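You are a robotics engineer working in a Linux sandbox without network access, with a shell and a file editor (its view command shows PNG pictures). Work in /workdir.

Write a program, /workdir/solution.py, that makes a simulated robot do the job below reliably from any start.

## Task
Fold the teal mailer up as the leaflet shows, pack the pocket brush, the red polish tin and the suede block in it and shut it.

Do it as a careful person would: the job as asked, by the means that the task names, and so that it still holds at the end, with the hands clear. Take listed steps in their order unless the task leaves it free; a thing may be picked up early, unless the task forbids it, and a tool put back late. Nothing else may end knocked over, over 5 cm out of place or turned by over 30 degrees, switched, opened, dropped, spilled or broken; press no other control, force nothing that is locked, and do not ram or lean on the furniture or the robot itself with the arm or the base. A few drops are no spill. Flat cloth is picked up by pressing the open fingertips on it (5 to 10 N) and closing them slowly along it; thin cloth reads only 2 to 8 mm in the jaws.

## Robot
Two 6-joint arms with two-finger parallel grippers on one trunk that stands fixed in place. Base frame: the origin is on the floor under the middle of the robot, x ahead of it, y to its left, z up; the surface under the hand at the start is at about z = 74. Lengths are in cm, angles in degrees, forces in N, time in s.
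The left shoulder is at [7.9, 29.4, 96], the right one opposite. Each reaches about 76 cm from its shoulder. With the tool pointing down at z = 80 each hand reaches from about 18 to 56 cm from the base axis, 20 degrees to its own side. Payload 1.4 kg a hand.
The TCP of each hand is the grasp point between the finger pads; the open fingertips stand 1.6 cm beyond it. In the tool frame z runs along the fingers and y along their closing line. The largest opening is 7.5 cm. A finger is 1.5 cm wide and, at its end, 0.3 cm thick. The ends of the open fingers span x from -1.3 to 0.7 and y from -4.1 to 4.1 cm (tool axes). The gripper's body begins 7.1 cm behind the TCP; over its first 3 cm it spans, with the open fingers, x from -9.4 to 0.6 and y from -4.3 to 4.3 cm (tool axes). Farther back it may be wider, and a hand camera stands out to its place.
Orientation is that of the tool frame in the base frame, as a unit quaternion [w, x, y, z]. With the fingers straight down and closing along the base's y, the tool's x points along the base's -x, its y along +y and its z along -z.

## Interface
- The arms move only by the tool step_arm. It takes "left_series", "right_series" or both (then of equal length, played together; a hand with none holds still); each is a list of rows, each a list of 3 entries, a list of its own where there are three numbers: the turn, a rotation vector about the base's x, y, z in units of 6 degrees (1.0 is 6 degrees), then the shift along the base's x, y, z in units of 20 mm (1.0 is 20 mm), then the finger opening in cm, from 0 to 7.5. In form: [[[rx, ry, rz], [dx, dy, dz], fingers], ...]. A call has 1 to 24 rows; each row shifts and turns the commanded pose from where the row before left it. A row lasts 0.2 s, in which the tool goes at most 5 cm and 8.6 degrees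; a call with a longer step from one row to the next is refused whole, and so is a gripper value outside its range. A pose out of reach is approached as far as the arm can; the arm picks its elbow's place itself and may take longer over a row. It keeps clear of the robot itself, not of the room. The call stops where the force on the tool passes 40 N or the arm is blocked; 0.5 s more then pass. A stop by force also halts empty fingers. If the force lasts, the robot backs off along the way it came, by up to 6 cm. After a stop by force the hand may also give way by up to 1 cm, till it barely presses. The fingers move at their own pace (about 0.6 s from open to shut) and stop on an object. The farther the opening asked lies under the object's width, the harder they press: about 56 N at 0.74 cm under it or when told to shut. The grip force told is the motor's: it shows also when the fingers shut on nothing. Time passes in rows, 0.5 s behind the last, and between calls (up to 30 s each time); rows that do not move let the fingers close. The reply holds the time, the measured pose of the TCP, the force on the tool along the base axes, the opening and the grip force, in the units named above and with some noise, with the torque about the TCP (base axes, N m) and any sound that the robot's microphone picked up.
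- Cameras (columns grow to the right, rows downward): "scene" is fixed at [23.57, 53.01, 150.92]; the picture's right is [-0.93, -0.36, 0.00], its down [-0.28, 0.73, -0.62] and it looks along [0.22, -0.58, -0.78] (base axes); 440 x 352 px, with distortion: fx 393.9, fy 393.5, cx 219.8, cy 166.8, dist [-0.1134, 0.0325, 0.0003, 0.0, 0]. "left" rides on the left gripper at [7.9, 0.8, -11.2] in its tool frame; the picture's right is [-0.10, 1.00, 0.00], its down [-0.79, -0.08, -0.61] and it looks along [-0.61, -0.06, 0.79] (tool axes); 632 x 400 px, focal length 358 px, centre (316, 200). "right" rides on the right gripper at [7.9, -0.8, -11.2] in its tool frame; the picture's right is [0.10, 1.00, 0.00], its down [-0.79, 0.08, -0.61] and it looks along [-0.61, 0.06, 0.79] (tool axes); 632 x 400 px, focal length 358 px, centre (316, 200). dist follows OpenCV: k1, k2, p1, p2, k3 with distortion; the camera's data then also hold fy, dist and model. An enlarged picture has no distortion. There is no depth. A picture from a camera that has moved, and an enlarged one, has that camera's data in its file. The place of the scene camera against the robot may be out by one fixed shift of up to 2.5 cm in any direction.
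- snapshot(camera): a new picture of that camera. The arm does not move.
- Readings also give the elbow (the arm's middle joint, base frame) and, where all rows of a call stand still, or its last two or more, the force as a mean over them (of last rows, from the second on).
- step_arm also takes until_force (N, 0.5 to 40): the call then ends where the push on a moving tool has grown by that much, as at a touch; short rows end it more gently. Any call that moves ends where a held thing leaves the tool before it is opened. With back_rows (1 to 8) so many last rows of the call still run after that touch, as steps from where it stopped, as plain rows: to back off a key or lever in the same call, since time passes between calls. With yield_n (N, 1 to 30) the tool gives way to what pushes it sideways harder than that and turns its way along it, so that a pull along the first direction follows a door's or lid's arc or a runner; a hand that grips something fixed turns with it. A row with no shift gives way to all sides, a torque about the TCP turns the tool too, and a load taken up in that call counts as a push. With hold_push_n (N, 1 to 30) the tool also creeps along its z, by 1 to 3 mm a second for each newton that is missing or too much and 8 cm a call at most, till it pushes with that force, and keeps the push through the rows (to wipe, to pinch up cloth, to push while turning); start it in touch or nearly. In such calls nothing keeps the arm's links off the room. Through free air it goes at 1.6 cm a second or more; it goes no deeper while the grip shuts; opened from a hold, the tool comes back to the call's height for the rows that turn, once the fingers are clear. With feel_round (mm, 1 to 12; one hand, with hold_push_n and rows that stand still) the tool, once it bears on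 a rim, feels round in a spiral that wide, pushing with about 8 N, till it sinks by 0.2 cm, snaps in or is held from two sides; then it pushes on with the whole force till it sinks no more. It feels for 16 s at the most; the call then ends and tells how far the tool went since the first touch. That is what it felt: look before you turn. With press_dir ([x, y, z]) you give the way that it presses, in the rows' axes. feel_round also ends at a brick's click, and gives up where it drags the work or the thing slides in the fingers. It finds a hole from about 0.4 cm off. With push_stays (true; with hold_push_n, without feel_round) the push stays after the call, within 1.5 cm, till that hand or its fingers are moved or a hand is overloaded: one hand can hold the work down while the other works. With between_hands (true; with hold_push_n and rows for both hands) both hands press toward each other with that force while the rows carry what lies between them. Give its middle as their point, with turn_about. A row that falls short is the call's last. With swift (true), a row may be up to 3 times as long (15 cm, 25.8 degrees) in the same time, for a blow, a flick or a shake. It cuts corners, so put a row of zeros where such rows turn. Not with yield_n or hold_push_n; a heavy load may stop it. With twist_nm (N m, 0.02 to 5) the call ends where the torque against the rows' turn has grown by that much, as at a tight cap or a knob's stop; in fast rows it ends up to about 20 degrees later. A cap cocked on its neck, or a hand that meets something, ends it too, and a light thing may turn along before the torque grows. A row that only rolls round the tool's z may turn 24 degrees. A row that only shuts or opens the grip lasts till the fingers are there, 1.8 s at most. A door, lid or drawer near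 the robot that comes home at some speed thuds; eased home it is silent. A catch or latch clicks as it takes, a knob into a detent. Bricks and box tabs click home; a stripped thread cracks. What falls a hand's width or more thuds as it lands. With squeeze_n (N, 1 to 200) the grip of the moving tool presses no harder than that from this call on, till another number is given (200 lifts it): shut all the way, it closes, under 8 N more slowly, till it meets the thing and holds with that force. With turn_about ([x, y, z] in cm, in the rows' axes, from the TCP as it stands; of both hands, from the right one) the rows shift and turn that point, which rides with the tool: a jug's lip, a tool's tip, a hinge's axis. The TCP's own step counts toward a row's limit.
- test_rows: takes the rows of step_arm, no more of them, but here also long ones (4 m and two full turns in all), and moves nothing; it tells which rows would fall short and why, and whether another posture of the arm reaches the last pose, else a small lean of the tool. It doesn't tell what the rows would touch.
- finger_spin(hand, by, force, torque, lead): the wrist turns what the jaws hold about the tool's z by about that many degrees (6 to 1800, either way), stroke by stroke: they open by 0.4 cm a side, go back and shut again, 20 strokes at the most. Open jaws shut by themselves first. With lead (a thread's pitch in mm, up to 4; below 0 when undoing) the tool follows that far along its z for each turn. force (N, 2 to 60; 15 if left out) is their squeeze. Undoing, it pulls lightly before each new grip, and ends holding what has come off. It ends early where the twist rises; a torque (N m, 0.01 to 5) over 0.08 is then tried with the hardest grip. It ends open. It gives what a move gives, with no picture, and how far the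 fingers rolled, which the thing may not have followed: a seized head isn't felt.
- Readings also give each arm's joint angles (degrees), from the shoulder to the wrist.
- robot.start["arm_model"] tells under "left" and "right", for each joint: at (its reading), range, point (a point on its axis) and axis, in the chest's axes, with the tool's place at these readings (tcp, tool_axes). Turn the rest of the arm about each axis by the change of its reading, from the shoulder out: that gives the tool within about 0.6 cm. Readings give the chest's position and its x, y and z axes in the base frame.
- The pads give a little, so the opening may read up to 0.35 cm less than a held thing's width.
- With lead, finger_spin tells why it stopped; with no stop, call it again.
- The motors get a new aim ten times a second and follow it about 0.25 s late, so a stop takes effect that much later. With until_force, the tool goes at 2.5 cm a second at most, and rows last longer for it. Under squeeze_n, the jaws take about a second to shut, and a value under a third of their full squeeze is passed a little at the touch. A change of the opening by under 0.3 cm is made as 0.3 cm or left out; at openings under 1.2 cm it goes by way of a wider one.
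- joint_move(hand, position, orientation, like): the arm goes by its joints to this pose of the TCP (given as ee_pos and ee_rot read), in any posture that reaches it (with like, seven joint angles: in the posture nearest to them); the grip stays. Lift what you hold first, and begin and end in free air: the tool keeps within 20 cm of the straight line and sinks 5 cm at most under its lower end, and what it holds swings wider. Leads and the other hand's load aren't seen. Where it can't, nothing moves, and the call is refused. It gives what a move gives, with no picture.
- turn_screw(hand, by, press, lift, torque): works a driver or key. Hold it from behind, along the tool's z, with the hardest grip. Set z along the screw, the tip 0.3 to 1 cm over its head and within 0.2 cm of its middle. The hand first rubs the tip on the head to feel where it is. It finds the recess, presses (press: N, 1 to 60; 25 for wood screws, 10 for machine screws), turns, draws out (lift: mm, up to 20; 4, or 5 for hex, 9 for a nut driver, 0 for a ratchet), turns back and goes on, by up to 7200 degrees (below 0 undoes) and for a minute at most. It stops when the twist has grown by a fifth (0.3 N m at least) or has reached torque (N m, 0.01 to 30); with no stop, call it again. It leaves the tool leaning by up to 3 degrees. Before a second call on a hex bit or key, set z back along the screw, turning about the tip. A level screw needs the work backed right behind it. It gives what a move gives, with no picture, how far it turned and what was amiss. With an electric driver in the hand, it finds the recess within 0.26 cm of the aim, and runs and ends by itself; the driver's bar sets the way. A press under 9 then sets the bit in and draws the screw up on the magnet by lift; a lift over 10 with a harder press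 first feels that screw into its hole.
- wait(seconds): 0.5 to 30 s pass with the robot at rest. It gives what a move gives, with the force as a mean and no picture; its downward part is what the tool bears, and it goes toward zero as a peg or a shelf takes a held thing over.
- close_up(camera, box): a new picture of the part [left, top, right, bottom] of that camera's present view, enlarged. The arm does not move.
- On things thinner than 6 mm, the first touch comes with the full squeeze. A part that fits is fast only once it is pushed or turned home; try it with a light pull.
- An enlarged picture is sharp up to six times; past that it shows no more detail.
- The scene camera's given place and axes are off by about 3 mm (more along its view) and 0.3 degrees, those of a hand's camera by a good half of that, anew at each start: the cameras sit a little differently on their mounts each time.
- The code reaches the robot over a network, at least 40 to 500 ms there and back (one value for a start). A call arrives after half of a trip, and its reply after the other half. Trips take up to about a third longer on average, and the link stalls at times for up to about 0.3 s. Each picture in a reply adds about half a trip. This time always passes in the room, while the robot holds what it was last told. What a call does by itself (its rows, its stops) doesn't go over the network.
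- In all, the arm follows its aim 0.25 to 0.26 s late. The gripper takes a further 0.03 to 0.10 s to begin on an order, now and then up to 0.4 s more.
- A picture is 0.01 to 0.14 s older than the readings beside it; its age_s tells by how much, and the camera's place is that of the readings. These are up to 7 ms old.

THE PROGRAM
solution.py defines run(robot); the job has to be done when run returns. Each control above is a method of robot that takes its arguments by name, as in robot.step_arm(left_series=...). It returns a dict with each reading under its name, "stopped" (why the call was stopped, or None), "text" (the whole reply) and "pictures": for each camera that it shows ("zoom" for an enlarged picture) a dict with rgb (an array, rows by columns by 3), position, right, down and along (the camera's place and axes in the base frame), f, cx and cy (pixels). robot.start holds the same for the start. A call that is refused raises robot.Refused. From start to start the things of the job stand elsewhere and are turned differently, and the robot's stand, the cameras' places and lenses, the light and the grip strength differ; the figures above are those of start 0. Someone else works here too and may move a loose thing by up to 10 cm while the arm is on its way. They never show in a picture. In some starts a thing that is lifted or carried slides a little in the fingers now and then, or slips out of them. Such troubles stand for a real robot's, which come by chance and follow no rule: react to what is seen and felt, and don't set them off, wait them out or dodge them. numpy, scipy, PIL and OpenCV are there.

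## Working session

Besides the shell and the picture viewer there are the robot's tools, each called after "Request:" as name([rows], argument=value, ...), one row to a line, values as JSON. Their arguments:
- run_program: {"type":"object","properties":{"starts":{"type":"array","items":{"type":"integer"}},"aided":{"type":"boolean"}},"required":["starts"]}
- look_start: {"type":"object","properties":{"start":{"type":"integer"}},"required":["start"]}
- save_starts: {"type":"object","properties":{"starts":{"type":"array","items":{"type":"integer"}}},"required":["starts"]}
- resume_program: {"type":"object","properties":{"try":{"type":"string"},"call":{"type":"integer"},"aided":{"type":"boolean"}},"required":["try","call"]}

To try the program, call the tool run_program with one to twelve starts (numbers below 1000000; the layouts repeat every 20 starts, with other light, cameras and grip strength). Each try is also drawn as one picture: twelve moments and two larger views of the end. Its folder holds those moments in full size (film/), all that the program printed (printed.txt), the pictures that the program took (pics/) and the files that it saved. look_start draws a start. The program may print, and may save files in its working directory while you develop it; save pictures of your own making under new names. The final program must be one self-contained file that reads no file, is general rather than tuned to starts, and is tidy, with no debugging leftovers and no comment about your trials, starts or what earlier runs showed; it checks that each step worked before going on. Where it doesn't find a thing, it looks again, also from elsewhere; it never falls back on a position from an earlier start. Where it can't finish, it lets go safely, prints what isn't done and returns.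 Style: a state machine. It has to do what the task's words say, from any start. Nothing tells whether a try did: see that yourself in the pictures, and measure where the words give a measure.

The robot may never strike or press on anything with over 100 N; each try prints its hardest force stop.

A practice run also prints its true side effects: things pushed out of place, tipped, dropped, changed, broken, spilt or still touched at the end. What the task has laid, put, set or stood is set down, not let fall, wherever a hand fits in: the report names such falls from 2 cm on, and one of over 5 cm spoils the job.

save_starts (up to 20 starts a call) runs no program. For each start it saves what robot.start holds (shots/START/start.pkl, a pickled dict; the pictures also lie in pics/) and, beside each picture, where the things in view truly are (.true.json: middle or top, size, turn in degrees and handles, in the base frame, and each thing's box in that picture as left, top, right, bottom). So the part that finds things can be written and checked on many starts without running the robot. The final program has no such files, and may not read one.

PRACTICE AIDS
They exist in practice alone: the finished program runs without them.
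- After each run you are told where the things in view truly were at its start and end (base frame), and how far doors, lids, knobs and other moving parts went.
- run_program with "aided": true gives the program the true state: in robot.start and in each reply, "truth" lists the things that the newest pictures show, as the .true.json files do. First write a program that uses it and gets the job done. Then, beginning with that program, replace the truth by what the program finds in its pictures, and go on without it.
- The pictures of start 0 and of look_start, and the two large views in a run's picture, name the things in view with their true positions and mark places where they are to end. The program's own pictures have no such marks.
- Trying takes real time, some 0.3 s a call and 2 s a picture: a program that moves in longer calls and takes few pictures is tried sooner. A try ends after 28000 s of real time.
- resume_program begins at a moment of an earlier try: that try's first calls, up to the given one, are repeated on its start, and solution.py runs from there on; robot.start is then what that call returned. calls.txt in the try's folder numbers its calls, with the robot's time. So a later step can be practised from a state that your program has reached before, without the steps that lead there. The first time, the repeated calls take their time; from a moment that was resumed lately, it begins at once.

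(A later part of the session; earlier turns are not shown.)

```bash
cd /workdir && cat dev/src/c_room.py dev/src/f_bench.py dev/src/g_prepare.py
```

```text
# ---------------------------------------------------------------- room between things

STAND_FRONT, STAND_TOP = 17.0, 88.0
# Balls (x, y, z, radius) in the tool frame that fill the gripper with its camera, and one finger.
GRIPPER_BALLS = np.array([(x, y, -8.5, 2.2) for x in (-7.5, -4.4, -1.3) for y in (-2.5, 0, 2.5)] + [
    (-4.4, 0, -12, 3.1), (-4.4, 0, -15.5, 3.3), (9.0, 0, -12.2, 2.4), (5, 0, -12.6, 1.6), (1, 0, -13, 1.6)])
FINGER_BALLS = np.array([(0, 0.2, 1.0, 0.5), (-0.3, 0.3, -0.2, 0.7), (-1.8, 0.3, -0.6, 0.6), (-0.5, 0.5, -1.8, 0.9),
                         (-3.0, 0.5, -2.0, 0.8), (-0.6, 0.7, -3.5, 1.1), (-4.3, 0.7, -3.5, 1.0),
                         (-0.8, 1.0, -5.3, 1.4), (-4.0, 1.0, -5.3, 1.4), (-7.3, 1.0, -5.9, 1.2)])


def hand_balls(place, R, opening):
    fingers = FINGER_BALLS + [0, opening / 2, 0, 0]
    balls = np.vstack([GRIPPER_BALLS, fingers, fingers * [1, -1, 1, 1]])
    return np.column_stack([place + (balls[:, :3] - FINGERTIP) @ R.T, balls[:, 3]])


def arm_balls(hand, q, opening):
    q_true = q + hand.errors[:6]
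    elbow, forearm, wrist, *_ = arm_chain(hand.side, q_true)
    R = turn(-hand.side * q_true[0] * Z) @ turn((q_true[1] + q_true[2] - 90) * Y)
    motor = R @ turn(q_true[3] * Y) @ Z
    links = [(*(wrist + out * motor), 3.7) for out in (0, 3.5, 6.5)]
    links += [(*((wrist + forearm) / 2 + 2 * motor), 4.0), (*elbow, 5.0)]
    links += [(*(forearm - back * R @ X), 4.0) for back in (0, 5, 10, 15, 20)]
    return np.vstack([hand_balls(*hand.pose_at(q), opening), links])


def room_between(balls, others):
    """Least distance between two sets of balls; the others may be bare points."""
    if not len(others):
        return np.inf
    distances = cdist(balls[:, :3], others[:, :3]) - balls[:, 3:]
    return (distances - others[:, 3] if others.shape[1] > 3 else distances).min()


def room_to_stand(balls):
    beyond = np.maximum(balls[:, [0, 2]] - [STAND_FRONT, STAND_TOP], 0)
    return (np.linalg.norm(beyond, axis=1) - balls[:, 3]).min()


def room_to_table(balls):
    return (balls[:, 2] - balls[:, 3]).min() - TABLE


def joint_room(q):
    """How far, in degrees, the arm is from a joint's end or from being stretched out."""
    return min((q - JOINT_LOW).min(), (JOINT_HIGH - q).min(), (q[2] - 22) / 2.5)


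# ---------------------------------------------------------------- moving about and looking

GAZE = unit([-0.42, 0, 0.91])  # in tool axes: the middle of the part of a picture that the fingers leave free
WANTED_ROOM = 2.5
NO_POINTS = np.zeros((0, 3))

# How a hand holds the mailer: by which part, where the mailer then lay, and the function that lets go.
Hold = namedtuple('Hold', 'part mailer release')


def ramp(angles, values):
    return lambda angle: np.interp(angle, angles, values)


def value_at(angle, value):
    return value(angle) if callable(value) else value


def lowest_corner(R, opening=0.0):
    """How far the fingers reach below the hand's place."""
    return abs(R[2, 0]) * 0.6 + abs(R[2, 1]) * (opening / 2 + 0.25)


class Arc(namedtuple('Arc', 'hinge start quarter radius R behind')):
    """The way of a fingertip that pushes a panel round its crease, from the start toward the quarter turn."""

    def outward(self, angle):
        return self.start * cos(angle) + self.quarter * sin(angle)

    def place(self, angle):
        return self.hinge + self.outward(angle) * value_at(angle, self.radius) - self.behind * self.outward(angle + 90)

    def stops(self, first, last, moment=0.0, inward=0.0, step=8):
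        return [Stop(self.place(angle), value_at(angle, self.R), None,
                     value_at(angle, moment) / value_at(angle, self.radius) * self.outward(angle + 90)
                     - value_at(angle, inward) * self.outward(angle))
                for angle in np.linspace(first, last, 2 + int(abs(last - first) / (step + 0.1)))[1:]]


class Bench:
    """The robot at its table, with what it knows of the mailer and the things."""

    def __init__(self, robot):
        self.robot, self.body = robot, Body(robot)
        self.hands = self.body.hands
        self.cameras = {hand: Camera(hand, robot.start['pictures'][hand.name]) for hand in self.hands.values()}
        self.things, self.packed = things_to_pack(), []
        self.mailer = self.table = None
        self.series = []  # of sightings of the flat blank
        self.lid_side = LEFT  # where the lid points while the first walls go up
        self.locked = set()  # creases that can move no more
        self.holds = {}  # hand -> Hold
        self.loads = {}  # hand -> (thing, its pose in the hand's frame)

    def other(self, hand):
        return self.hands[-hand.side]

    def nearer_hand(self):
        return self.hands[LEFT if self.mailer['y'] > 0 else RIGHT]

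    def busy(self, hand):
        return hand in self.holds or hand in self.loads

    def expect(self, folds):
        self.mailer = self.mailer.but(folds)

    # moves in the mailer's frame

    def placed(self, hand, stop):
        mailer = self.holds[hand].mailer if hand in self.holds else self.mailer
        place, R, opening, push = stop
        return Stop(None if place is None else mailer.at(place), None if R is None else mailer.axes @ R,
                    opening, None if push is None else mailer.axes @ push)

    def move(self, hand, *stops, pace=2.0, **options):
        """Straight through stops given in the base frame."""
        self.body.play({hand: hand.line(stops, pace)}, **options)

    def go(self, hand, *stops, pace=2.0, **options):
        """Straight through stops given in the mailer's frame."""
        self.move(hand, *(self.placed(hand, stop) for stop in stops), pace=pace, **options)

    def fly(self, hand, place, R, opening):
        """Through free air to a pose given in the mailer's frame."""
        hand.finger = 0.0
        self.travel(hand, *self.placed(hand, Stop(place, R))[:2], opening)

    def back_off(self, hand, distance, rise=0.0):
        place, R = hand.goal
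        self.move(hand, Stop(push=NO_PUSH), Stop(place + rise * Z), Stop(place + rise * Z - distance * R[:, 2]))

    def settle(self, hand):
        """Makes up for what the hand rests sideways off its goal."""
        place = hand.goal[0]
        for _ in range(2):
            miss = (place - hand.pose[0]) * [1, 1, 0]
            if np.linalg.norm(miss) > 0.2:
                self.move(hand, Stop(hand.goal[0] + np.clip(0.8 * miss, -0.4, 0.4)))

    def sweep(self, hand, arc, angles, moment, gain=0.4, most=14.0):
        """Pushes a panel along the arc, leg by leg; where the finger lags, it pushes harder and goes on from there."""
        more = 0.0
        for first, last in zip(angles, angles[1:]):
            for _ in range(4):
                self.go(hand, *arc.stops(first, last, lambda angle: max(0, value_at(angle, moment) + more)), pace=1.5)
                ahead, radius = self.mailer.axes @ arc.outward(last + 90), value_at(last, arc.radius)
                lag = (hand.goal[0] - hand.pose[0]) @ ahead
                usual = value_at(last, moment)
                more = np.clip(more + gain * lag / hand.compliance(ahead) * radius, -0.4 * usual, most)
                if lag < 0.5 + 0.06 * radius or more == most:
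                    break
                first = last - np.degrees((lag - 0.3) / radius)

    # ways through free air

    def surroundings(self, *left_out):
        """Like obstacles, but without the other arm and without the things named."""
        things = [thing.points() for thing in self.things if thing.pose and thing not in left_out]
        return NO_POINTS, self.mailer.raised_points() if self.mailer else NO_POINTS, np.vstack(things + [NO_POINTS])

    def obstacles(self, hand):
        other = self.other(hand)
        return (arm_balls(other, other.aim, other.opening),
                *self.surroundings(*(thing for thing, _ in self.loads.values()))[1:])

    def rooms(self, hand, q, opening, obstacles):
        """Room to the other arm, the card, the things, the stand, the table and what stands behind it."""
        balls = arm_balls(hand, q, opening)
        if hand in self.loads:
            (thing, held), (place, R) = self.loads[hand], hand.pose_at(q)
            corners = place + thing.points(held)[::3] @ R.T
            balls = np.vstack([balls, np.pad(corners, ((0, 0), (0, 1)))])
        arm, card, things = obstacles
        return np.array([room_between(balls, arm) - 1, room_between(balls, card), room_between(balls, things) + 1,
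                         room_to_stand(balls), room_to_table(balls), self.table.room(balls) if self.table else 9.0])

    def detours(self, hand, q):
        """Lists of joint angles to pass on leaving q or on coming to it, the plainest first."""
        place, R = hand.pose_at(q)
        out = hand.side * Y
        shifts = (6 * Z, -7 * R[:, 2], 9 * out, 7 * Z + 9 * out, 13 * Z, 5 * Z - 7 * X, 13 * Z + 13 * out)
        return [[]] + [[via] for via in (hand.joints_for(place + shift, R) for shift in shifts) if via is not None]

    def travel(self, hand, place, R, opening):
        """Takes the hand through free air to the pose."""
        end, other = hand.joints_near(place, R, hand.aim), self.other(hand)
        if not self.busy(other) and self.rooms(hand, end, opening, self.obstacles(hand))[0] < 2 * WANTED_ROOM:
            self.home(other)
        self.body.play({hand: self.clear_way(hand, end, opening)})
        if hand.adrift and hand not in self.loads:
            self.body.anchor(hand)

    def clear_way(self, hand, end, opening):
        """A way to these joint angles that keeps clear of everything."""
        obstacles = self.obstacles(hand)
        wanted = np.minimum(WANTED_ROOM, np.minimum(self.rooms(hand, hand.aim, hand.opening, obstacles),
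                                                    self.rooms(hand, end, opening, obstacles)) - 0.3)
        best = None
        pairs = sorted(itertools.product(enumerate(self.detours(hand, hand.aim)), enumerate(self.detours(hand, end))),
                       key=lambda pair: pair[0][0] + pair[1][0])
        for middle in ([], [hand.joints_for(*home_pose(hand))]):
            for (_, leaving), (_, coming) in pairs:
                way = hand.swing(leaving, hand.opening)
                way += hand.swing(leaving + middle + coming + [end], opening)[len(way):]
                rooms = np.min([self.rooms(hand, q, gap, obstacles) for q, gap, _ in way], axis=0)
                want = np.maximum(0, wanted - rooms)
                cost = want @ want + 0.01 * len(way)
                if best is None or cost < best[0]:
                    best = cost, way, want, rooms
                if not want.any():
                    return way
            if best[2].max() < 1:
                break
        _, way, want, rooms = best
        if np.any((want > 0.5) & (rooms < 0)):
            raise Setback(f'no clear way for the {hand.name} hand')
        return way

    def home(self, hand):
        place, R = home_pose(hand)
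        if np.linalg.norm(hand.goal[0] - place) > 1:
            self.travel(hand, place, R, hand.opening)

    # holding the mailer

    def take_hold(self, hand, held_part, release):
        self.holds[hand] = Hold(held_part, self.mailer, release)

    def holds_by(self, hand, held_part):
        return hand in self.holds and self.holds[hand].part == held_part

    def release(self, hand):
        if hand in self.holds:
            try:
                self.holds[hand].release(self, hand)
            finally:
                del self.holds[hand]

    # looking

    def picture(self, hand):
        other = self.other(hand)
        shot = self.robot.snapshot(camera=hand.name)['pictures'][hand.name]
        return Picture(self.cameras[hand], shot, hand.gap, arm_balls(other, other.q, other.gap))

    def viewpoint(self, hand, target, R, distance):
        """The pose with this orientation from which the camera sees the target, or None if it is not to be had."""
        place = target - R @ (distance * GAZE + self.cameras[hand].mount)
        q = hand.joints_for(place, R, margin=4)
        if q is None or joint_room(q) < 4:
            return None
        rooms = self.rooms(hand, q, OPEN, self.obstacles(hand))
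        return (place, R) if rooms[0 if self.busy(self.other(hand)) else 1:].min() > WANTED_ROOM else None

    def views(self, hand, target, distance, bearings, leans=(15, 25, 5, 35)):
        """Pictures of the target, one from each bearing (0 is the robot's side, 90 the hand's own) that can be had."""
        for angle in bearings:
            out = level(180 - hand.side * angle)
            poses = (self.viewpoint(hand, target, slanted(out, lean, out), distance + more)
                     for more in (0, 5) for lean in leans)
            pose = next(filter(None, poses), None)
            if pose:
                self.travel(hand, *pose, OPEN)
                yield self.picture(hand)

    def look(self, hand, ranges=None, bearings=(50,)):
        """Brings the mailer's place and folds up to date; ranges tells which creases may stand how far off."""
        points = self.mailer.points()
        middle = (points.min(axis=0) + points.max(axis=0)) / 2
        distance = 31 + 0.5 * (middle[2] - TABLE) + 0.2 * np.ptp(points, axis=0).max()
        spare = [angle for angle in (60, 25, 90, 0) if min(abs(angle - np.array(bearings))) > 12]
        pictures = []
        for picture in self.views(hand, middle, distance, [*bearings, *spare]):
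            pictures.append(picture)
            if len(pictures) >= len(bearings) and self.follow(pictures[-2:], ranges or {}):
                return
        if not (pictures and self.follow(pictures[-1:], ranges or {})):
            raise Setback('the mailer does not look as it should')

    def follow(self, pictures, ranges):
        """Fits the mailer to the pictures; tells whether it fits."""
        loose = [name for name in CREASES if self.mailer[name] and name not in self.locked]
        fits = []
        for turns in (None, range(-12, 13, 4), range(-90, 91, 6)):
            start = aligned(pictures[-1], aligned(pictures[-1], self.mailer, turns), (0,)) if turns else self.mailer
            fit = tracked(pictures, start, ranges, loose)
            fits.append((*match(pictures, fit), fit))
            if fits[-1][0] > 15 and fits[-1][1] > 0.85:
                break
        length, share, fit = max(fits, key=lambda entry: entry[0] * entry[1])
        if length > 15 and share > 0.65:
            self.mailer = fit
        return self.mailer is fit


def home_pose(hand):
    return vec(32, 34 * hand.side, 94), pointing(-Z, -X)


# ---------------------------------------------------------------- getting ready

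# Poses (x, y, z, lean) of the left hand from which the table is searched; the right hand mirrors them.
SEARCH_POSES = ((30, 15, 97, 0), (42, 17, 100, -15), (44, 39, 99, -15), (33, 41, 96, 0))
# Leans (ahead, outward) and camera sides (ahead, outward) that put the wrist through the postures it will work in.
TRIAL_VIEWS = (((-10, 25), (0, 1)), ((-25, 0), (0, 1)), ((0, 10), (0, 1)), ((-5, 5), (-1, 0)), ((-25, 10), (-1, 0)),
               ((-10, 25), (-1, 0)), ((0, 48), (-1, 0)), ((-10, 55), (0, -1)))
PRESS_SPOTS = [vec(a, b * side, 0) for a, b in ((7.5, 0), (7.5, 6), (-7.5, 3), (-7.5, 6.5), (7, 10), (-7, 10), (0, 10.7),
                                                (0, 16.2), (13, 0), (13, 6), (15.5, 9), (18, 4))
               for side in ((1, -1) if b else (1,))]
SHOVE_PRESS = 16

Press = namedtuple('Press', 'spot R lean balls')


def search_table(bench):
    """Pictures of the whole table."""
    pictures = []
    for x, y, z, lean in SEARCH_POSES:
        poses = {hand: (vec(x, y * side, z), leaning(lean, 0, -X)) for side, hand in bench.hands.items()}
        if bench.mailer:
            for hand, pose in poses.items():
                bench.travel(hand, *pose, OPEN)
        else:
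            bench.body.play({hand: hand.swing([hand.joints_for(*pose)], OPEN) for hand, pose in poses.items()})
        pictures += [bench.picture(hand) for hand in poses]
    return pictures


def trial_pictures(bench, hand):
    """Pictures of the flat blank from many postures of the arm."""
    pictures, out = [], hand.side * Y
    bench.home(bench.other(hand))
    for (ahead, outward), (camera_ahead, camera_out) in TRIAL_VIEWS:
        R = leaning(ahead, outward * hand.side, camera_ahead * X + camera_out * out)
        pose = bench.viewpoint(hand, bench.mailer.at(4 * X), R, 35)
        if pose and (bench.table or arm_balls(hand, hand.joints_for(*pose), OPEN)[:, 0].max() < 54):
            bench.travel(hand, *pose, OPEN)
            pictures.append(bench.picture(hand))
    return pictures


def calibrate_on_blank(bench, pictures):
    """Calibrates both arms on the flat blank and finds the things; adds its own pictures to the given ones."""
    for hand in bench.hands.values():
        pictures += trial_pictures(bench, hand)
    series = sightings(pictures, bench.mailer)
    if len(series) < 4:
        raise Setback('the blank is not seen well enough')
    bench.mailer, agreeing = calibrate(list(bench.hands.values()), bench.series + [series])
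    if agreeing < 0.85:
        raise Setback('the blank did not lie still')
    bench.series.append(series)
    for picture in pictures:
        picture.develop()
    bench.table = bench.table or Table(pictures, bench.mailer)
    for thing in bench.things:
        thing.pose = thing.find(pictures, bench.table) or thing.pose


def survey(bench):
    bench.mailer = None
    pictures = search_table(bench)
    for camera in bench.cameras.values():
        camera.adjust([picture for picture in pictures if picture.camera is camera])
    for picture in pictures:
        picture.develop()
    bench.mailer = find_blank(pictures)
    if not bench.mailer:
        raise Setback('the flat mailer is not in sight')
    calibrate_on_blank(bench, pictures)
    bench.lid_side = LEFT if wrapped(bench.mailer['heading']) > 0 else RIGHT


def sideways_goal(bench):
    """The blank lying crosswise, so that one arm has the lid on its side and the other the front wall."""
    return Mailer({'x': 35.5, 'y': -4 * bench.lid_side, 'heading': 92 * bench.lid_side})


def steps_to(mailer, goal):
    return {'x': goal['x'] - mailer['x'], 'y': goal['y'] - mailer['y'],
            'heading': wrapped(goal['heading'] - mailer['heading'])}


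def on_the_way(mailer, steps, count):
    return [mailer.moved({name: step * share for name, step in steps.items()}) for share in np.linspace(0, 1, count)]


def lies_sideways(bench, slack=1.0):
    steps = steps_to(bench.mailer, sideways_goal(bench))
    return abs(steps['heading']) < 5 * slack and np.hypot(steps['x'], steps['y']) < 1.5 * slack


def presses(bench, hand, way):
    """How the hand can press on the blank and stay with it all the way."""
    found, obstacles = [], (NO_POINTS, NO_POINTS, bench.obstacles(hand)[2])
    for spot, angle, lean in itertools.product(PRESS_SPOTS, range(0, 360, 45), (18, 36)):
        R = slanted(level(angle), lean, level(angle))
        spot = spot + (CARD + lowest_corner(R)) * Z
        poses = [(mailer.at(spot), mailer.axes @ R) for mailer in way]
        if any(place[0] < 29 or unit(shoulder(hand.side) - place) @ axes[:, 0] < -0.1 for place, axes in poses):
            continue
        poses += [(place - 7 * axes[:, 2], axes) for place, axes in (poses[0], poses[-1])]
        angles = [hand.joints_for(*pose) for pose in poses]
        if any(q is None or joint_room(q) < 6 for q in angles):
            continue
        rooms = np.min([bench.rooms(hand, q, 0, obstacles) for q in angles], axis=0)
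        if rooms[[2, 3, 5]].min() > 2:
            found.append(Press(spot, R, lean, [arm_balls(hand, q, 0) for q in angles]))
    return found


def plan_shove(bench):
    """The steps by which to shove the blank now, and a press for both hands or for one."""
    steps = steps_to(bench.mailer, sideways_goal(bench))
    steps['heading'] = 1.1 * steps['heading'] + np.clip(steps['heading'], -3, 3)
    hands = list(bench.hands.values())
    wanted = min(1.5, bench.table.room(bench.mailer.points()) - 0.5)
    for shift, twist in ((1, 1), (0.6, 0.6), (1, 0.3), (0.3, 0.3), (1, 0), (0.4, 0)):
        stroke = {'x': steps['x'] * shift, 'y': steps['y'] * shift, 'heading': steps['heading'] * twist}
        if min(bench.table.room(mailer.points()) for mailer in on_the_way(bench.mailer, stroke, 10)) < wanted:
            continue
        way = on_the_way(bench.mailer, stroke, 4)
        pairs = [(min(np.linalg.norm(a.spot - b.spot), 24) - (a.lean + b.lean) / 12, a, b)
                 for a, b in itertools.product(*(presses(bench, hand, way) for hand in hands))]
        for _, a, b in sorted(pairs, key=lambda pair: -pair[0]):
            if np.linalg.norm(a.spot - b.spot) > 12 and min(map(room_between, a.balls, b.balls)) > 3:
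                return stroke, dict(zip(hands, (a, b)))
    hand = bench.nearer_hand()
    pull = vec(steps['x'], steps['y'], 0) * min(1, 12 / np.hypot(steps['x'], steps['y']))
    stroke = {'x': pull[0], 'y': pull[1]}
    options = presses(bench, hand, on_the_way(bench.mailer, stroke, 3))
    if not options:
        raise Setback('the blank is out of reach')
    return stroke, {hand: max(options, key=lambda press: bench.mailer.axes @ (press.spot - 3 * X) @ pull)}


def shove_blank(bench):
    """Presses on the blank and slides it toward where it is to lie."""
    stroke, plan = plan_shove(bench)
    for hand in bench.hands.values():
        if hand is not next(iter(plan)):
            bench.home(hand)
    for hand, press in plan.items():
        bench.fly(hand, press.spot - 7 * press.R[:, 2], press.R, 0)
        bench.take_hold(hand, 'floor', lift_off)
    bench.holds.clear()
    bench.body.play({hand: hand.line([bench.placed(hand, Stop(press.spot + 0.5 * Z))], 2)
                     for hand, press in plan.items()})
    count = int(max(abs(stroke.get('heading', 0)) / 4, np.hypot(stroke['x'], stroke['y']))) + 3
    way, ways, down = on_the_way(bench.mailer, stroke, count), {}, -SHOVE_PRESS * Z
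    for hand, press in plan.items():
        places = [mailer.at(press.spot) for mailer in way]
        drags = [SHOVE_PRESS / 3 * step / max(0.2, np.linalg.norm(step)) for step in np.diff(places, axis=0)]
        angles = [hand.joints_near(place, mailer.axes @ press.R, hand.aim) for place, mailer in zip(places, way)]
        ways[hand] = ([(angles[0], 0, down * share) for share in (0.3, 0.6, 1, 1)]
                      + [(q, 0, down + drag) for q, drag in zip(angles, drags[:1] + drags)]
                      + [(angles[-1], 0, down * share) for share in (1, 0.5, 0)])
    bench.body.play(ways)
    bench.mailer = on_the_way(bench.mailer, stroke, 6)[4]
    bench.body.play({hand: hand.line([Stop(hand.goal[0] + Z), Stop(hand.goal[0] + Z - 6 * hand.goal[1][:, 2])], 2)
                     for hand in plan})
```

```bash
cd /workdir && cat dev/src/h_fold.py
```

```text
# ---------------------------------------------------------------- front and back wall

BOX_PLACE = Mailer({'x': 43.0, 'y': 0.0, 'heading': 0.0})
BACK_CREASE, FRONT_CREASE = vec(4.85, 0, 0.1), vec(-4.85, 0, CARD / 2)
WALL = 5.16


def lift_off(bench, hand):
    bench.back_off(hand, 10, rise=1.0)


def press_down(bench, hand, spot, R, force):
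    """Holds the blank down with a fingertip."""
    spot = spot + (CARD + lowest_corner(R)) * Z
    bench.fly(hand, spot - 10 * R[:, 2], R, 0)
    bench.take_hold(hand, 'floor', lift_off)
    bench.go(hand, Stop(spot + 0.5 * Z))
    bench.go(hand, Stop(spot, push=-force * Z), PAUSE, pace=0.5)


def claw_front(bench, hand, top=25):
    """Lifts the front wall's edge off the table: one finger bears on the floor while the other claws at the edge."""
    side = bench.lid_side
    span, heel = WALL + 0.9, vec(-3.95, -2.5 * side, CARD)
    R, down = pointing(-Z, side * Y), -19 * Z
    toward_heel = np.sign(R[:, 1] @ X)

    def pose(angle, gap, lift=0.0):
        tilt = turn(angle * Y)
        return heel - tilt @ X * gap / 2 + lift * Z, tilt @ R

    bench.fly(hand, pose(-1.3, span + 0.7, 8)[0], R, span + 0.7)
    hand.finger = toward_heel * (span + 0.7) * 0.15
    bench.go(hand, *(Stop(*pose(-1.3, span + 0.7, lift)) for lift in (1.8, 1.1, 0.6, 0.3)),
             Stop(*pose(-1.3, span + 0.7), push=down), pace=1.5)
    bench.go(hand, Stop(*pose(-1.3, span), span - 0.8), PAUSE, PAUSE, PAUSE, pace=0.1, squeeze_n=12)
    hand.finger = toward_heel * span / 2
    bench.go(hand, *(Stop(*pose(angle, span - 0.1), span - 1) for angle in np.linspace(-1.3, top, 5)[1:]), pace=1)
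    bench.go(hand, Stop(*pose(top, OPEN), OPEN, -3 * Z), Stop(*pose(0.8 * top, OPEN, 1.5), push=NO_PUSH),
             Stop(*pose(0, OPEN, 8.5)), pace=1.5, squeeze_n=FULL_SQUEEZE)
    bench.expect({'front': max(9, bench.mailer['front'])})


def loosen_front(bench):
    hand = bench.hands[-bench.lid_side]
    bench.home(bench.other(hand))
    claw_front(bench, hand)


def loosen_back(bench):
    """Bends the back crease by lifting the front end; with the floor pressed down again, the lid then stands up."""
    side = bench.lid_side
    holder, lifter = bench.hands[side], bench.hands[-side]
    blade, b = slanted(-X, 55, side * Y), -2.5 * side
    press_down(bench, holder, 7 * X, slanted(X, 40, side * Y), 14)
    edge = vec(-4.85 - WALL, b, -0.05)
    bench.fly(lifter, edge - 1.3 * X + 2 * Z - 5 * blade[:, 2], blade, 0)
    bench.go(lifter, Stop(edge - 1.3 * X + 1.2 * Z), Stop(edge - 1.3 * X), pace=1)
    bench.go(lifter, Stop(edge + 0.7 * X), pace=0.6)
    arc = Arc(BACK_CREASE + b * Y, -X, Z, ramp([0, 15], [14.1, 13.8]), blade, 0.25)
    bench.sweep(lifter, arc, (0, 15, 30, 52, 76), ramp([0, 15, 30], [4, 20, 12]))
    bench.go(lifter, *arc.stops(76, 20, step=15), Stop(vec(-12, b, 4.5)), Stop(vec(-13, b, 13)))
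    bench.release(holder)
    bench.expect({'back': 30})
    hold_floor(bench, lifter)


def hold_floor(bench, hand):
    """Holds the floor down from over the front wall, with the hand low enough for the lid to come over it."""
    foot = slanted(-X, 60, bench.lid_side * Y)

    def slide_out(bench, hand):
        bench.go(hand, Stop(push=NO_PUSH), Stop(vec(-4.8, 0, 1.2)), Stop(vec(-4.8, 0, 1.2) - 12 * foot[:, 2]))

    if not bench.holds_by(hand, 'floor'):
        bench.fly(hand, vec(-5, 0, 12), foot, 0)
        bench.take_hold(hand, 'floor', slide_out)
        bench.go(hand, Stop(vec(-2.5, 0, 8)), Stop(vec(-3.3, 0, 4)), Stop(vec(-3.8, 0, 0.7)), pace=1)
        bench.go(hand, Stop(vec(-3.8, 0, 0.45), push=-10 * Z))


def lid_end_height(mailer):
    return mailer.points(np.array([list(PANELS).index('tuck')]), vec(24, 0, 0)[None])[0, 2] - TABLE


def raise_back(bench):
    """Folds the back wall far over, so that it springs back to upright."""
    side, start = bench.lid_side, bench.mailer['back']
    lifter, holder = bench.hands[side], bench.hands[-side]
    blade = slanted(X, 55, side * Y)
    arc = Arc(BACK_CREASE, X, Z, ramp([0, 45, 57, 72, 95], [17, 17, 12, 8, 4.5]), blade, 0.25)
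    hold_floor(bench, holder)
    if start < 40:
        height = min(2.0, lid_end_height(bench.mailer) - 1.8)
        bench.fly(lifter, vec(26, 0, height + 1), blade, 0)
        bench.go(lifter, Stop(vec(21.5, 0, height)))
        angles = [10, 45, 57, 72, 95, 115, 139]
    else:
        bench.fly(lifter, arc.place(start - 25), blade, 0)
        angles = [start - 25] + [angle for angle in (57, 72, 95, 115, 139) if angle > start - 15]
    bench.expect({'back': 100})
    bench.sweep(lifter, arc, angles, ramp([25, 65], [0, 11]), gain=0.3, most=11)
    bench.go(lifter, Stop(push=vec(-1.5, 0, -3)))
    bench.release(holder)
    try:
        for first, last in ((139, 150), (150, 158), (158, 167)):
            bench.go(lifter, *arc.stops(first, last, ramp([135, 142, 150, 160, 167], [12, 18, 50, 95, 120]),
                                        ramp([135, 148, 160], [1.2, 3.5, 4]), step=4), pace=1.5)
    except Halted:
        pass
    back = arc._replace(radius=4.3)
    bench.go(lifter, *back.stops(160, 70, step=18), Stop(vec(10, 0, 5)), Stop(vec(14, 0, 7)))
    bench.expect({'back': 92, 'lid': 4, part(LEFT, 'back ear'): -42, part(RIGHT, 'back ear'): -42})


def on_front(angle, height, b):
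    return FRONT_CREASE + vec(-height * cos(angle), b, height * sin(angle))


def astray(mailer):
    """How far the floor lies from the place where the box is worked on."""
    return np.abs(BOX_PLACE.points()[CARD_PANEL == 0] - mailer.points()[CARD_PANEL == 0]).max()


def carry(bench, hand, goal):
    """Slides the mailer, which the hand holds, to the goal."""
    held, (place, R) = bench.holds[hand], hand.goal
    place, R = held.mailer.axes.T @ (place - held.mailer.place), held.mailer.axes.T @ R
    steps = steps_to(bench.mailer, goal)
    way = on_the_way(held.mailer, steps, 7)[1:]
    bench.body.play({hand: hand.line([Stop(mailer.at(place), mailer.axes @ R) for mailer in way], 2, 7.5)})
    bench.holds[hand], bench.mailer = held._replace(mailer=way[-1]), bench.mailer.moved(steps)


def raise_front(bench):
    """Pinches the front wall, stands it up and swings the mailer round by it, its front to the robot."""
    side, start = bench.lid_side, bench.mailer['front']
    hand, b, gap = bench.hands[-side], -3 * side, 2.5

    def pinch(angle, height=3.7):
        return on_front(angle, height, b), slanted(-X, 90 - angle, side * Y)

    def slip_off(bench, hand):
        bench.go(hand, Stop(*pinch(70), push=NO_PUSH), Stop(*pinch(60), 3), PAUSE, PAUSE, Stop(*pinch(60, 10)),
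                 squeeze_n=FULL_SQUEEZE)

    bench.home(bench.other(hand))
    if start < 25:
        start, R, up = 29, pinch(29)[1], vec(sin(29), 0, cos(29))
        lower_tip = [vec(a, b, z) + gap / 2 * up for a, z in ((-11.5, 2), (-11.5, 1.2), (-11.3, 0.05), (-8.9, 0.05))]
        bench.fly(hand, lower_tip[0] - 4 * R[:, 2], R, gap)
        bench.go(hand, Stop(lower_tip[1]), Stop(lower_tip[2]), pace=1)
        bench.go(hand, Stop(lower_tip[3]), pace=0.6)
        bench.go(hand, Stop(on_front(20, 3.8, b) + 0.5 * up, opening=1.2), Stop(*pinch(29), 0), PAUSE, PAUSE, PAUSE,
                 squeeze_n=40)
    else:
        start = max(start, 40)
        bench.fly(hand, *pinch(start, 10), 3.5)
        bench.go(hand, Stop(*pinch(start)), Stop(opening=0), *[PAUSE] * 4, squeeze_n=40)
    bench.take_hold(hand, 'front edge', slip_off)
    bench.go(hand, *(Stop(*pinch(angle), push=-3 * Z) for angle in np.linspace(start, 103, 11)[1:]),
             Stop(*pinch(90), push=NO_PUSH))
    bench.expect({'front': 90})
    carry(bench, hand, BOX_PLACE.but({'heading': 15 * side}))
    bench.release(hand)
    bench.expect({'front': 52})


def front_grip(hand, angle, height=1.1):
    return (on_front(angle, height, 4.6 * hand.side),
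            turn((angle - 90) * Y) @ leaning(0, 28 * hand.side, hand.side * Y))


def tilt_front(bench, hand, first, last):
    bench.go(hand, *(Stop(*front_grip(hand, angle), push=-12 * Z) for angle in np.linspace(first, last, 5)[1:]), PAUSE)
    bench.expect({'front': last})


def hold_front(bench, hand):
    """Holds the mailer down by the foot of its front wall, with that wall upright and square to the robot."""
    def slip_off(bench, hand):
        rest = 85 if bench.locked else 68
        place, R = front_grip(hand, rest)
        bench.go(hand, Stop(push=-3 * Z), Stop(place, R, push=NO_PUSH), Stop(opening=1.5), PAUSE,
                 Stop(place - R[:, 2], opening=3.2), PAUSE, Stop(place - 8 * R[:, 2]), squeeze_n=FULL_SQUEEZE)
        bench.expect({'front': 90 if bench.locked else 55})

    if bench.holds_by(hand, 'front'):
        return
    if bench.holds:
        free_hands(bench)
        bench.look(hand, {'front': (30, 95)})
    start = np.clip(bench.mailer['front'] + 5, 55, 90)
    bench.fly(hand, *front_grip(hand, start, 9), 3.6)
    bench.take_hold(hand, 'front', slip_off)
    bench.go(hand, Stop(*front_grip(hand, start, 2.7)))
    bench.go(hand, Stop(opening=1.5), Stop(*front_grip(hand, start, 1.2)), Stop(opening=0), PAUSE, PAUSE, PAUSE,
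             pace=0.6, squeeze_n=25)
    bench.go(hand, *(Stop(*front_grip(hand, angle), push=-3 * Z) for angle in np.linspace(start, 90, 5)[1:]))
    bench.expect({'front': 90})
    if astray(bench.mailer) > 1:
        bench.go(hand, Stop(push=NO_PUSH))
        carry(bench, hand, BOX_PLACE)
    bench.go(hand, Stop(push=-12 * Z), PAUSE)
    bench.look(bench.other(hand))


def free_hands(bench):
    for hand in list(bench.holds):
        bench.release(hand)
        bench.home(hand)


# ---------------------------------------------------------------- ears and side walls

SIDE_WALL = ('outer', 'top', 'inner')
WALL_JAWS = leaning(-31, 0, -X)


def wall_grip(hand, lean=46):
    return vec(0.2, 7.84 * hand.side, 2.6), leaning(-lean, 0, -X)


def grip_wall(bench, hand, place, R):
    def slip_off(bench, hand):
        bench.go(hand, Stop(push=NO_PUSH), Stop(opening=2.5), PAUSE, PAUSE, Stop(place - 7 * R[:, 2]),
                 squeeze_n=FULL_SQUEEZE)

    free_hands(bench)
    bench.fly(hand, place - 6 * R[:, 2], R, 3)
    bench.take_hold(hand, 'wall', slip_off)
    bench.go(hand, Stop(place), Stop(opening=0), PAUSE, PAUSE, PAUSE, squeeze_n=20)
    if hand.gap < 0.3:
        raise Setback(f'the {hand.name} wall is not between the fingers')


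def hold_wall(bench, hand):
    """Holds the mailer down by the finished side wall on the hand's side."""
    if not bench.holds_by(hand, 'wall'):
        grip_wall(bench, hand, *wall_grip(hand))
        bench.go(hand, Stop(push=-11 * Z), PAUSE)
        bench.look(bench.other(hand))


def fetch_box(bench):
    """Slides the box back to its place by a finished side wall."""
    def room(option):
        hand, (place, R) = option
        angles = [hand.joints_for(mailer.at(place - back * R[:, 2]), mailer.axes @ R)
                  for mailer in (bench.mailer, BOX_PLACE) for back in (0, 6)]
        return min(-np.inf if q is None else min(joint_room(q), *bench.rooms(hand, q, 3, [NO_POINTS] * 3)[[3, 5]])
                   for q in angles)

    hand, grip = max(((hand, wall_grip(hand, lean)) for hand in bench.hands.values() for lean in (46, 33, 20)
                      if part(hand.side, 'outer') in bench.locked), key=room)
    grip_wall(bench, hand, *grip)
    carry(bench, hand, BOX_PLACE)
    free_hands(bench)


def hold_for(bench, side):
    """Has the other hand hold the mailer for work on this side."""
    (hold_wall if part(-side, 'outer') in bench.locked else hold_front)(bench, bench.hands[-side])


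def push_ear(bench, hand, wall, R, angles, moment):
    side, inward = hand.side, X if wall == 'front' else -X
    arc = Arc(vec(0, 7.84 * side, 1.6) - 4.85 * inward, side * Y, inward, 3.3, R, 0.4)
    behind = arc.place(angles[0]) - 1.5 * arc.outward(angles[0] + 90) - inward * (angles[0] < -45)
    bench.fly(hand, behind + 5 * side * Y + 3 * Z, value_at(angles[0], R), 0)
    bench.go(hand, Stop(behind), Stop(arc.place(angles[0])))
    bench.sweep(hand, arc, angles, moment, gain=0.3, most=4)
    rest = min(angles[-1], 165) / 2
    bench.go(hand, *arc.stops(angles[-1], rest - 15, step=20), Stop(arc.place(rest - 15) + 3 * side * Y + 2 * Z))
    bench.expect({part(side, f'{wall} ear'): rest})


def fold_ear(bench, side, wall):
    """Folds an ear far over, so that it springs back to nearly square."""
    def blade(angle):
        out = level(side * np.interp(angle, [0, 90, 168], [100, 85, 80]))
        return slanted(out, 45, out)

    def under_wing(angle):
        """Behind the mailer the wrist leans forward, away from the leaflet."""
        return leaning(np.interp(angle, [-20, 30], [-16, 0]), side * np.interp(angle, [-60, 0], [45, 55]), -X)

    hand, now = bench.hands[side], bench.mailer[part(side, f'{wall} ear')]
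    if wall == 'front':
        push_ear(bench, hand, wall, blade, (min(now - 30, 20), 45, 90, 157), ramp([-10, 10, 40], [0, 4, 3.5]))
        return
    if now < 40:
        push_ear(bench, hand, wall, under_wing, (min(now, 0) - 30, 0, 50, 105), ramp([-50, -20, 40], [0, 4, 3.5]))
    push_ear(bench, hand, wall, turn(-30 * Y) @ leaning(0, 47 * side, -X) @ turn(90 * side * Z), (20, 90, 171),
             ramp([45, 75], [0, 3.5]))


def roll_wall(bench, side):
    """Stands the outer wall up and rolls the inner wall over the ears and down inside."""
    def at(b, z, a=0.0):
        return vec(a, b * side, z)

    hand, holder = bench.hands[side], bench.hands[-side]
    by_front = bench.holds_by(holder, 'front')
    blade = slanted(side * Y, 55, -X)
    arc = Arc(at(8.08, 0.1), side * Y, Z, 7.1, blade, 0.0)
    if bench.mailer[part(side, 'outer')] < 20:
        grip, R = front_grip(holder, 90) if by_front else wall_grip(holder)
        lift, roll = (1.0, 3) if by_front else (0.6, 4)
        bench.fly(hand, at(21, 2, -1.5) - 5 * blade[:, 2], blade, 0)
        bench.go(hand, Stop(at(20.5, 1.5, -1.5)), Stop(at(20.2, 0.3, -1.5)), pace=1.5)
        bench.go(holder, Stop(push=NO_PUSH), Stop(grip + lift * Z, turn(roll * side * X) @ R), PAUSE, pace=0.3)
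        bench.go(hand, Stop(at(17.9, 0.3, -1.5)), Stop(at(17.6, 1.7, -1)), pace=1)
        bench.go(holder, Stop(grip, R), Stop(push=-12 * Z), pace=0.3)
        if by_front:
            tilt_front(bench, holder, 90, 78)
        bench.go(hand, Stop(at(16.8, 2.6), push=at(-1.5, 1.5)), Stop(at(15.6, 2.3), push=at(-2.5, 1)),
                 Stop(at(14.9, 2.2), push=at(-2.5, 1.5)), pace=0.7)
        angles = (17, 40, 70, 90)
    else:
        arc = arc._replace(radius=4.5)
        bench.fly(hand, arc.place(12) + 6 * side * Y + Z, blade, 0)
        bench.go(hand, Stop(arc.place(12)))
        if by_front:
            tilt_front(bench, holder, 90, 78)
        angles = (12, 50, 90)
    bench.expect({part(side, 'outer'): 90})
    bench.sweep(hand, arc, angles, ramp([20, 40, 70], [14, 10, 10]), most=12)
    if by_front:
        tilt_front(bench, holder, 78, 91)

    inner_finger = np.sign(WALL_JAWS[:, 1] @ at(-1, 0))

    def tip(b, z, gap, push=NO_PUSH, R=WALL_JAWS):
        return Stop(at(b, z, -0.3) - inner_finger * gap / 2 * R[:, 1], R, gap, push)

    bench.go(hand, tip(9.5, 7.6, 0, R=leaning(-15, 35 * side, -X)), tip(10.8, 8.5, 0), tip(10.8, 8.5, OPEN), PAUSE,
             pace=1)
    hand.finger = inner_finger * OPEN / 2
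    bench.go(hand, tip(8, 8.8, OPEN, at(-2, 0)), tip(5.8, 8.2, OPEN, at(-2, -1)), PAUSE, tip(4.3, 6.2, OPEN, at(-1, -2)),
             PAUSE, tip(4.5, 4, OPEN, at(0, -2.3)), PAUSE, tip(5.1, 2.4, OPEN, at(1, -2)), PAUSE, pace=1)
    hand.finger = 0.0
    bench.expect({part(side, name): 90 for name in (*SIDE_WALL, 'front ear', 'back ear')})
    bench.go(hand, Stop(at(8.2, 2, -0.3), opening=5, push=-Z), PAUSE, squeeze_n=10)


def right_back_wall(bench, side):
    """Pushes the back wall upright: while it leans out, its ear keeps the side wall from going down."""
    hand, behind = bench.hands[side], vec(7.5, 6.3 * side, 3.8)
    bench.fly(hand, behind + 6 * side * Y + 2 * Z, leaning(-12, 58 * side, -X), 0)
    bench.go(hand, Stop(behind), Stop(behind - 2.4 * X, push=-1.8 * X), PAUSE, PAUSE, Stop(behind, push=NO_PUSH),
             Stop(behind + 7 * side * Y + 3 * Z), pace=1)
    bench.expect({'back': 90})


def straddle_wall(bench, side):
    """Stands up a wall that is rolled but has sprung out, and brings the fingers down on both sides of it."""
    def outer_tip(b, z, gap, lean, push=NO_PUSH):
        R = turn(-lean * side * X) @ WALL_JAWS
        outward = R[:, 1] * np.sign(R[1, 1] * side)
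        return Stop(vec(-0.3, b * side, z) - gap / 2 * outward, R, gap, push)

    hand = bench.hands[side]
    bench.fly(hand, *outer_tip(18, 6, 6.5, 35)[:3])
    bench.go(hand, outer_tip(13, 2.6, 6.5, 35), outer_tip(8.4, 3.2, 6.5, 35, -2 * side * Y), PAUSE,
             outer_tip(8.3, 3, 4.8, 15, -2 * side * Y), outer_tip(8.3, 2, 4.2, 0, -side * Y), PAUSE, pace=1, squeeze_n=10)
    bench.expect({part(side, name): 90 for name in SIDE_WALL})


def lock_wall(bench, side):
    """Squeezes the rolled wall at its foot, drags its tab down into the slot and presses on its top till it clicks."""
    def at(b, z):
        return vec(-0.3, b * side, z)

    hand, jaws = bench.hands[side], WALL_JAWS
    bench.go(hand, Stop(at(7.1, 1.4), None, 2.6, NO_PUSH), PAUSE, PAUSE, Stop(at(7.5, 1.3), opening=1.2), PAUSE, PAUSE,
             Stop(at(7.85, 1.3), opening=0), PAUSE, PAUSE, PAUSE, squeeze_n=10)
    for squeeze in (18, 28, 40, 52):
        if hand.gap > 0.85:
            bench.go(hand, PAUSE, PAUSE, PAUSE, squeeze_n=squeeze)
    closed = 0.4 < hand.gap <= 0.85
    if closed:
        bench.go(hand, PAUSE, PAUSE, Stop(push=-12 * Z), PAUSE, squeeze_n=8)
        bench.go(hand, Stop(push=-8 * Z), PAUSE, PAUSE, squeeze_n=4)
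    bench.go(hand, Stop(push=NO_PUSH), Stop(opening=2.5 if closed else OPEN), PAUSE, PAUSE,
             Stop(at(7.85, 2.2) - 7 * jaws[:, 2]), squeeze_n=FULL_SQUEEZE)
    if closed:
        top = at(7.84, 5.3 + lowest_corner(jaws))
        bench.go(hand, Stop(top + 2 * Z, opening=0), PAUSE, PAUSE, Stop(top + 0.4 * Z))
        bench.go(hand, Stop(top, push=-14 * Z), PAUSE, Stop(push=NO_PUSH), Stop(top + 4 * Z), pace=0.8)
```

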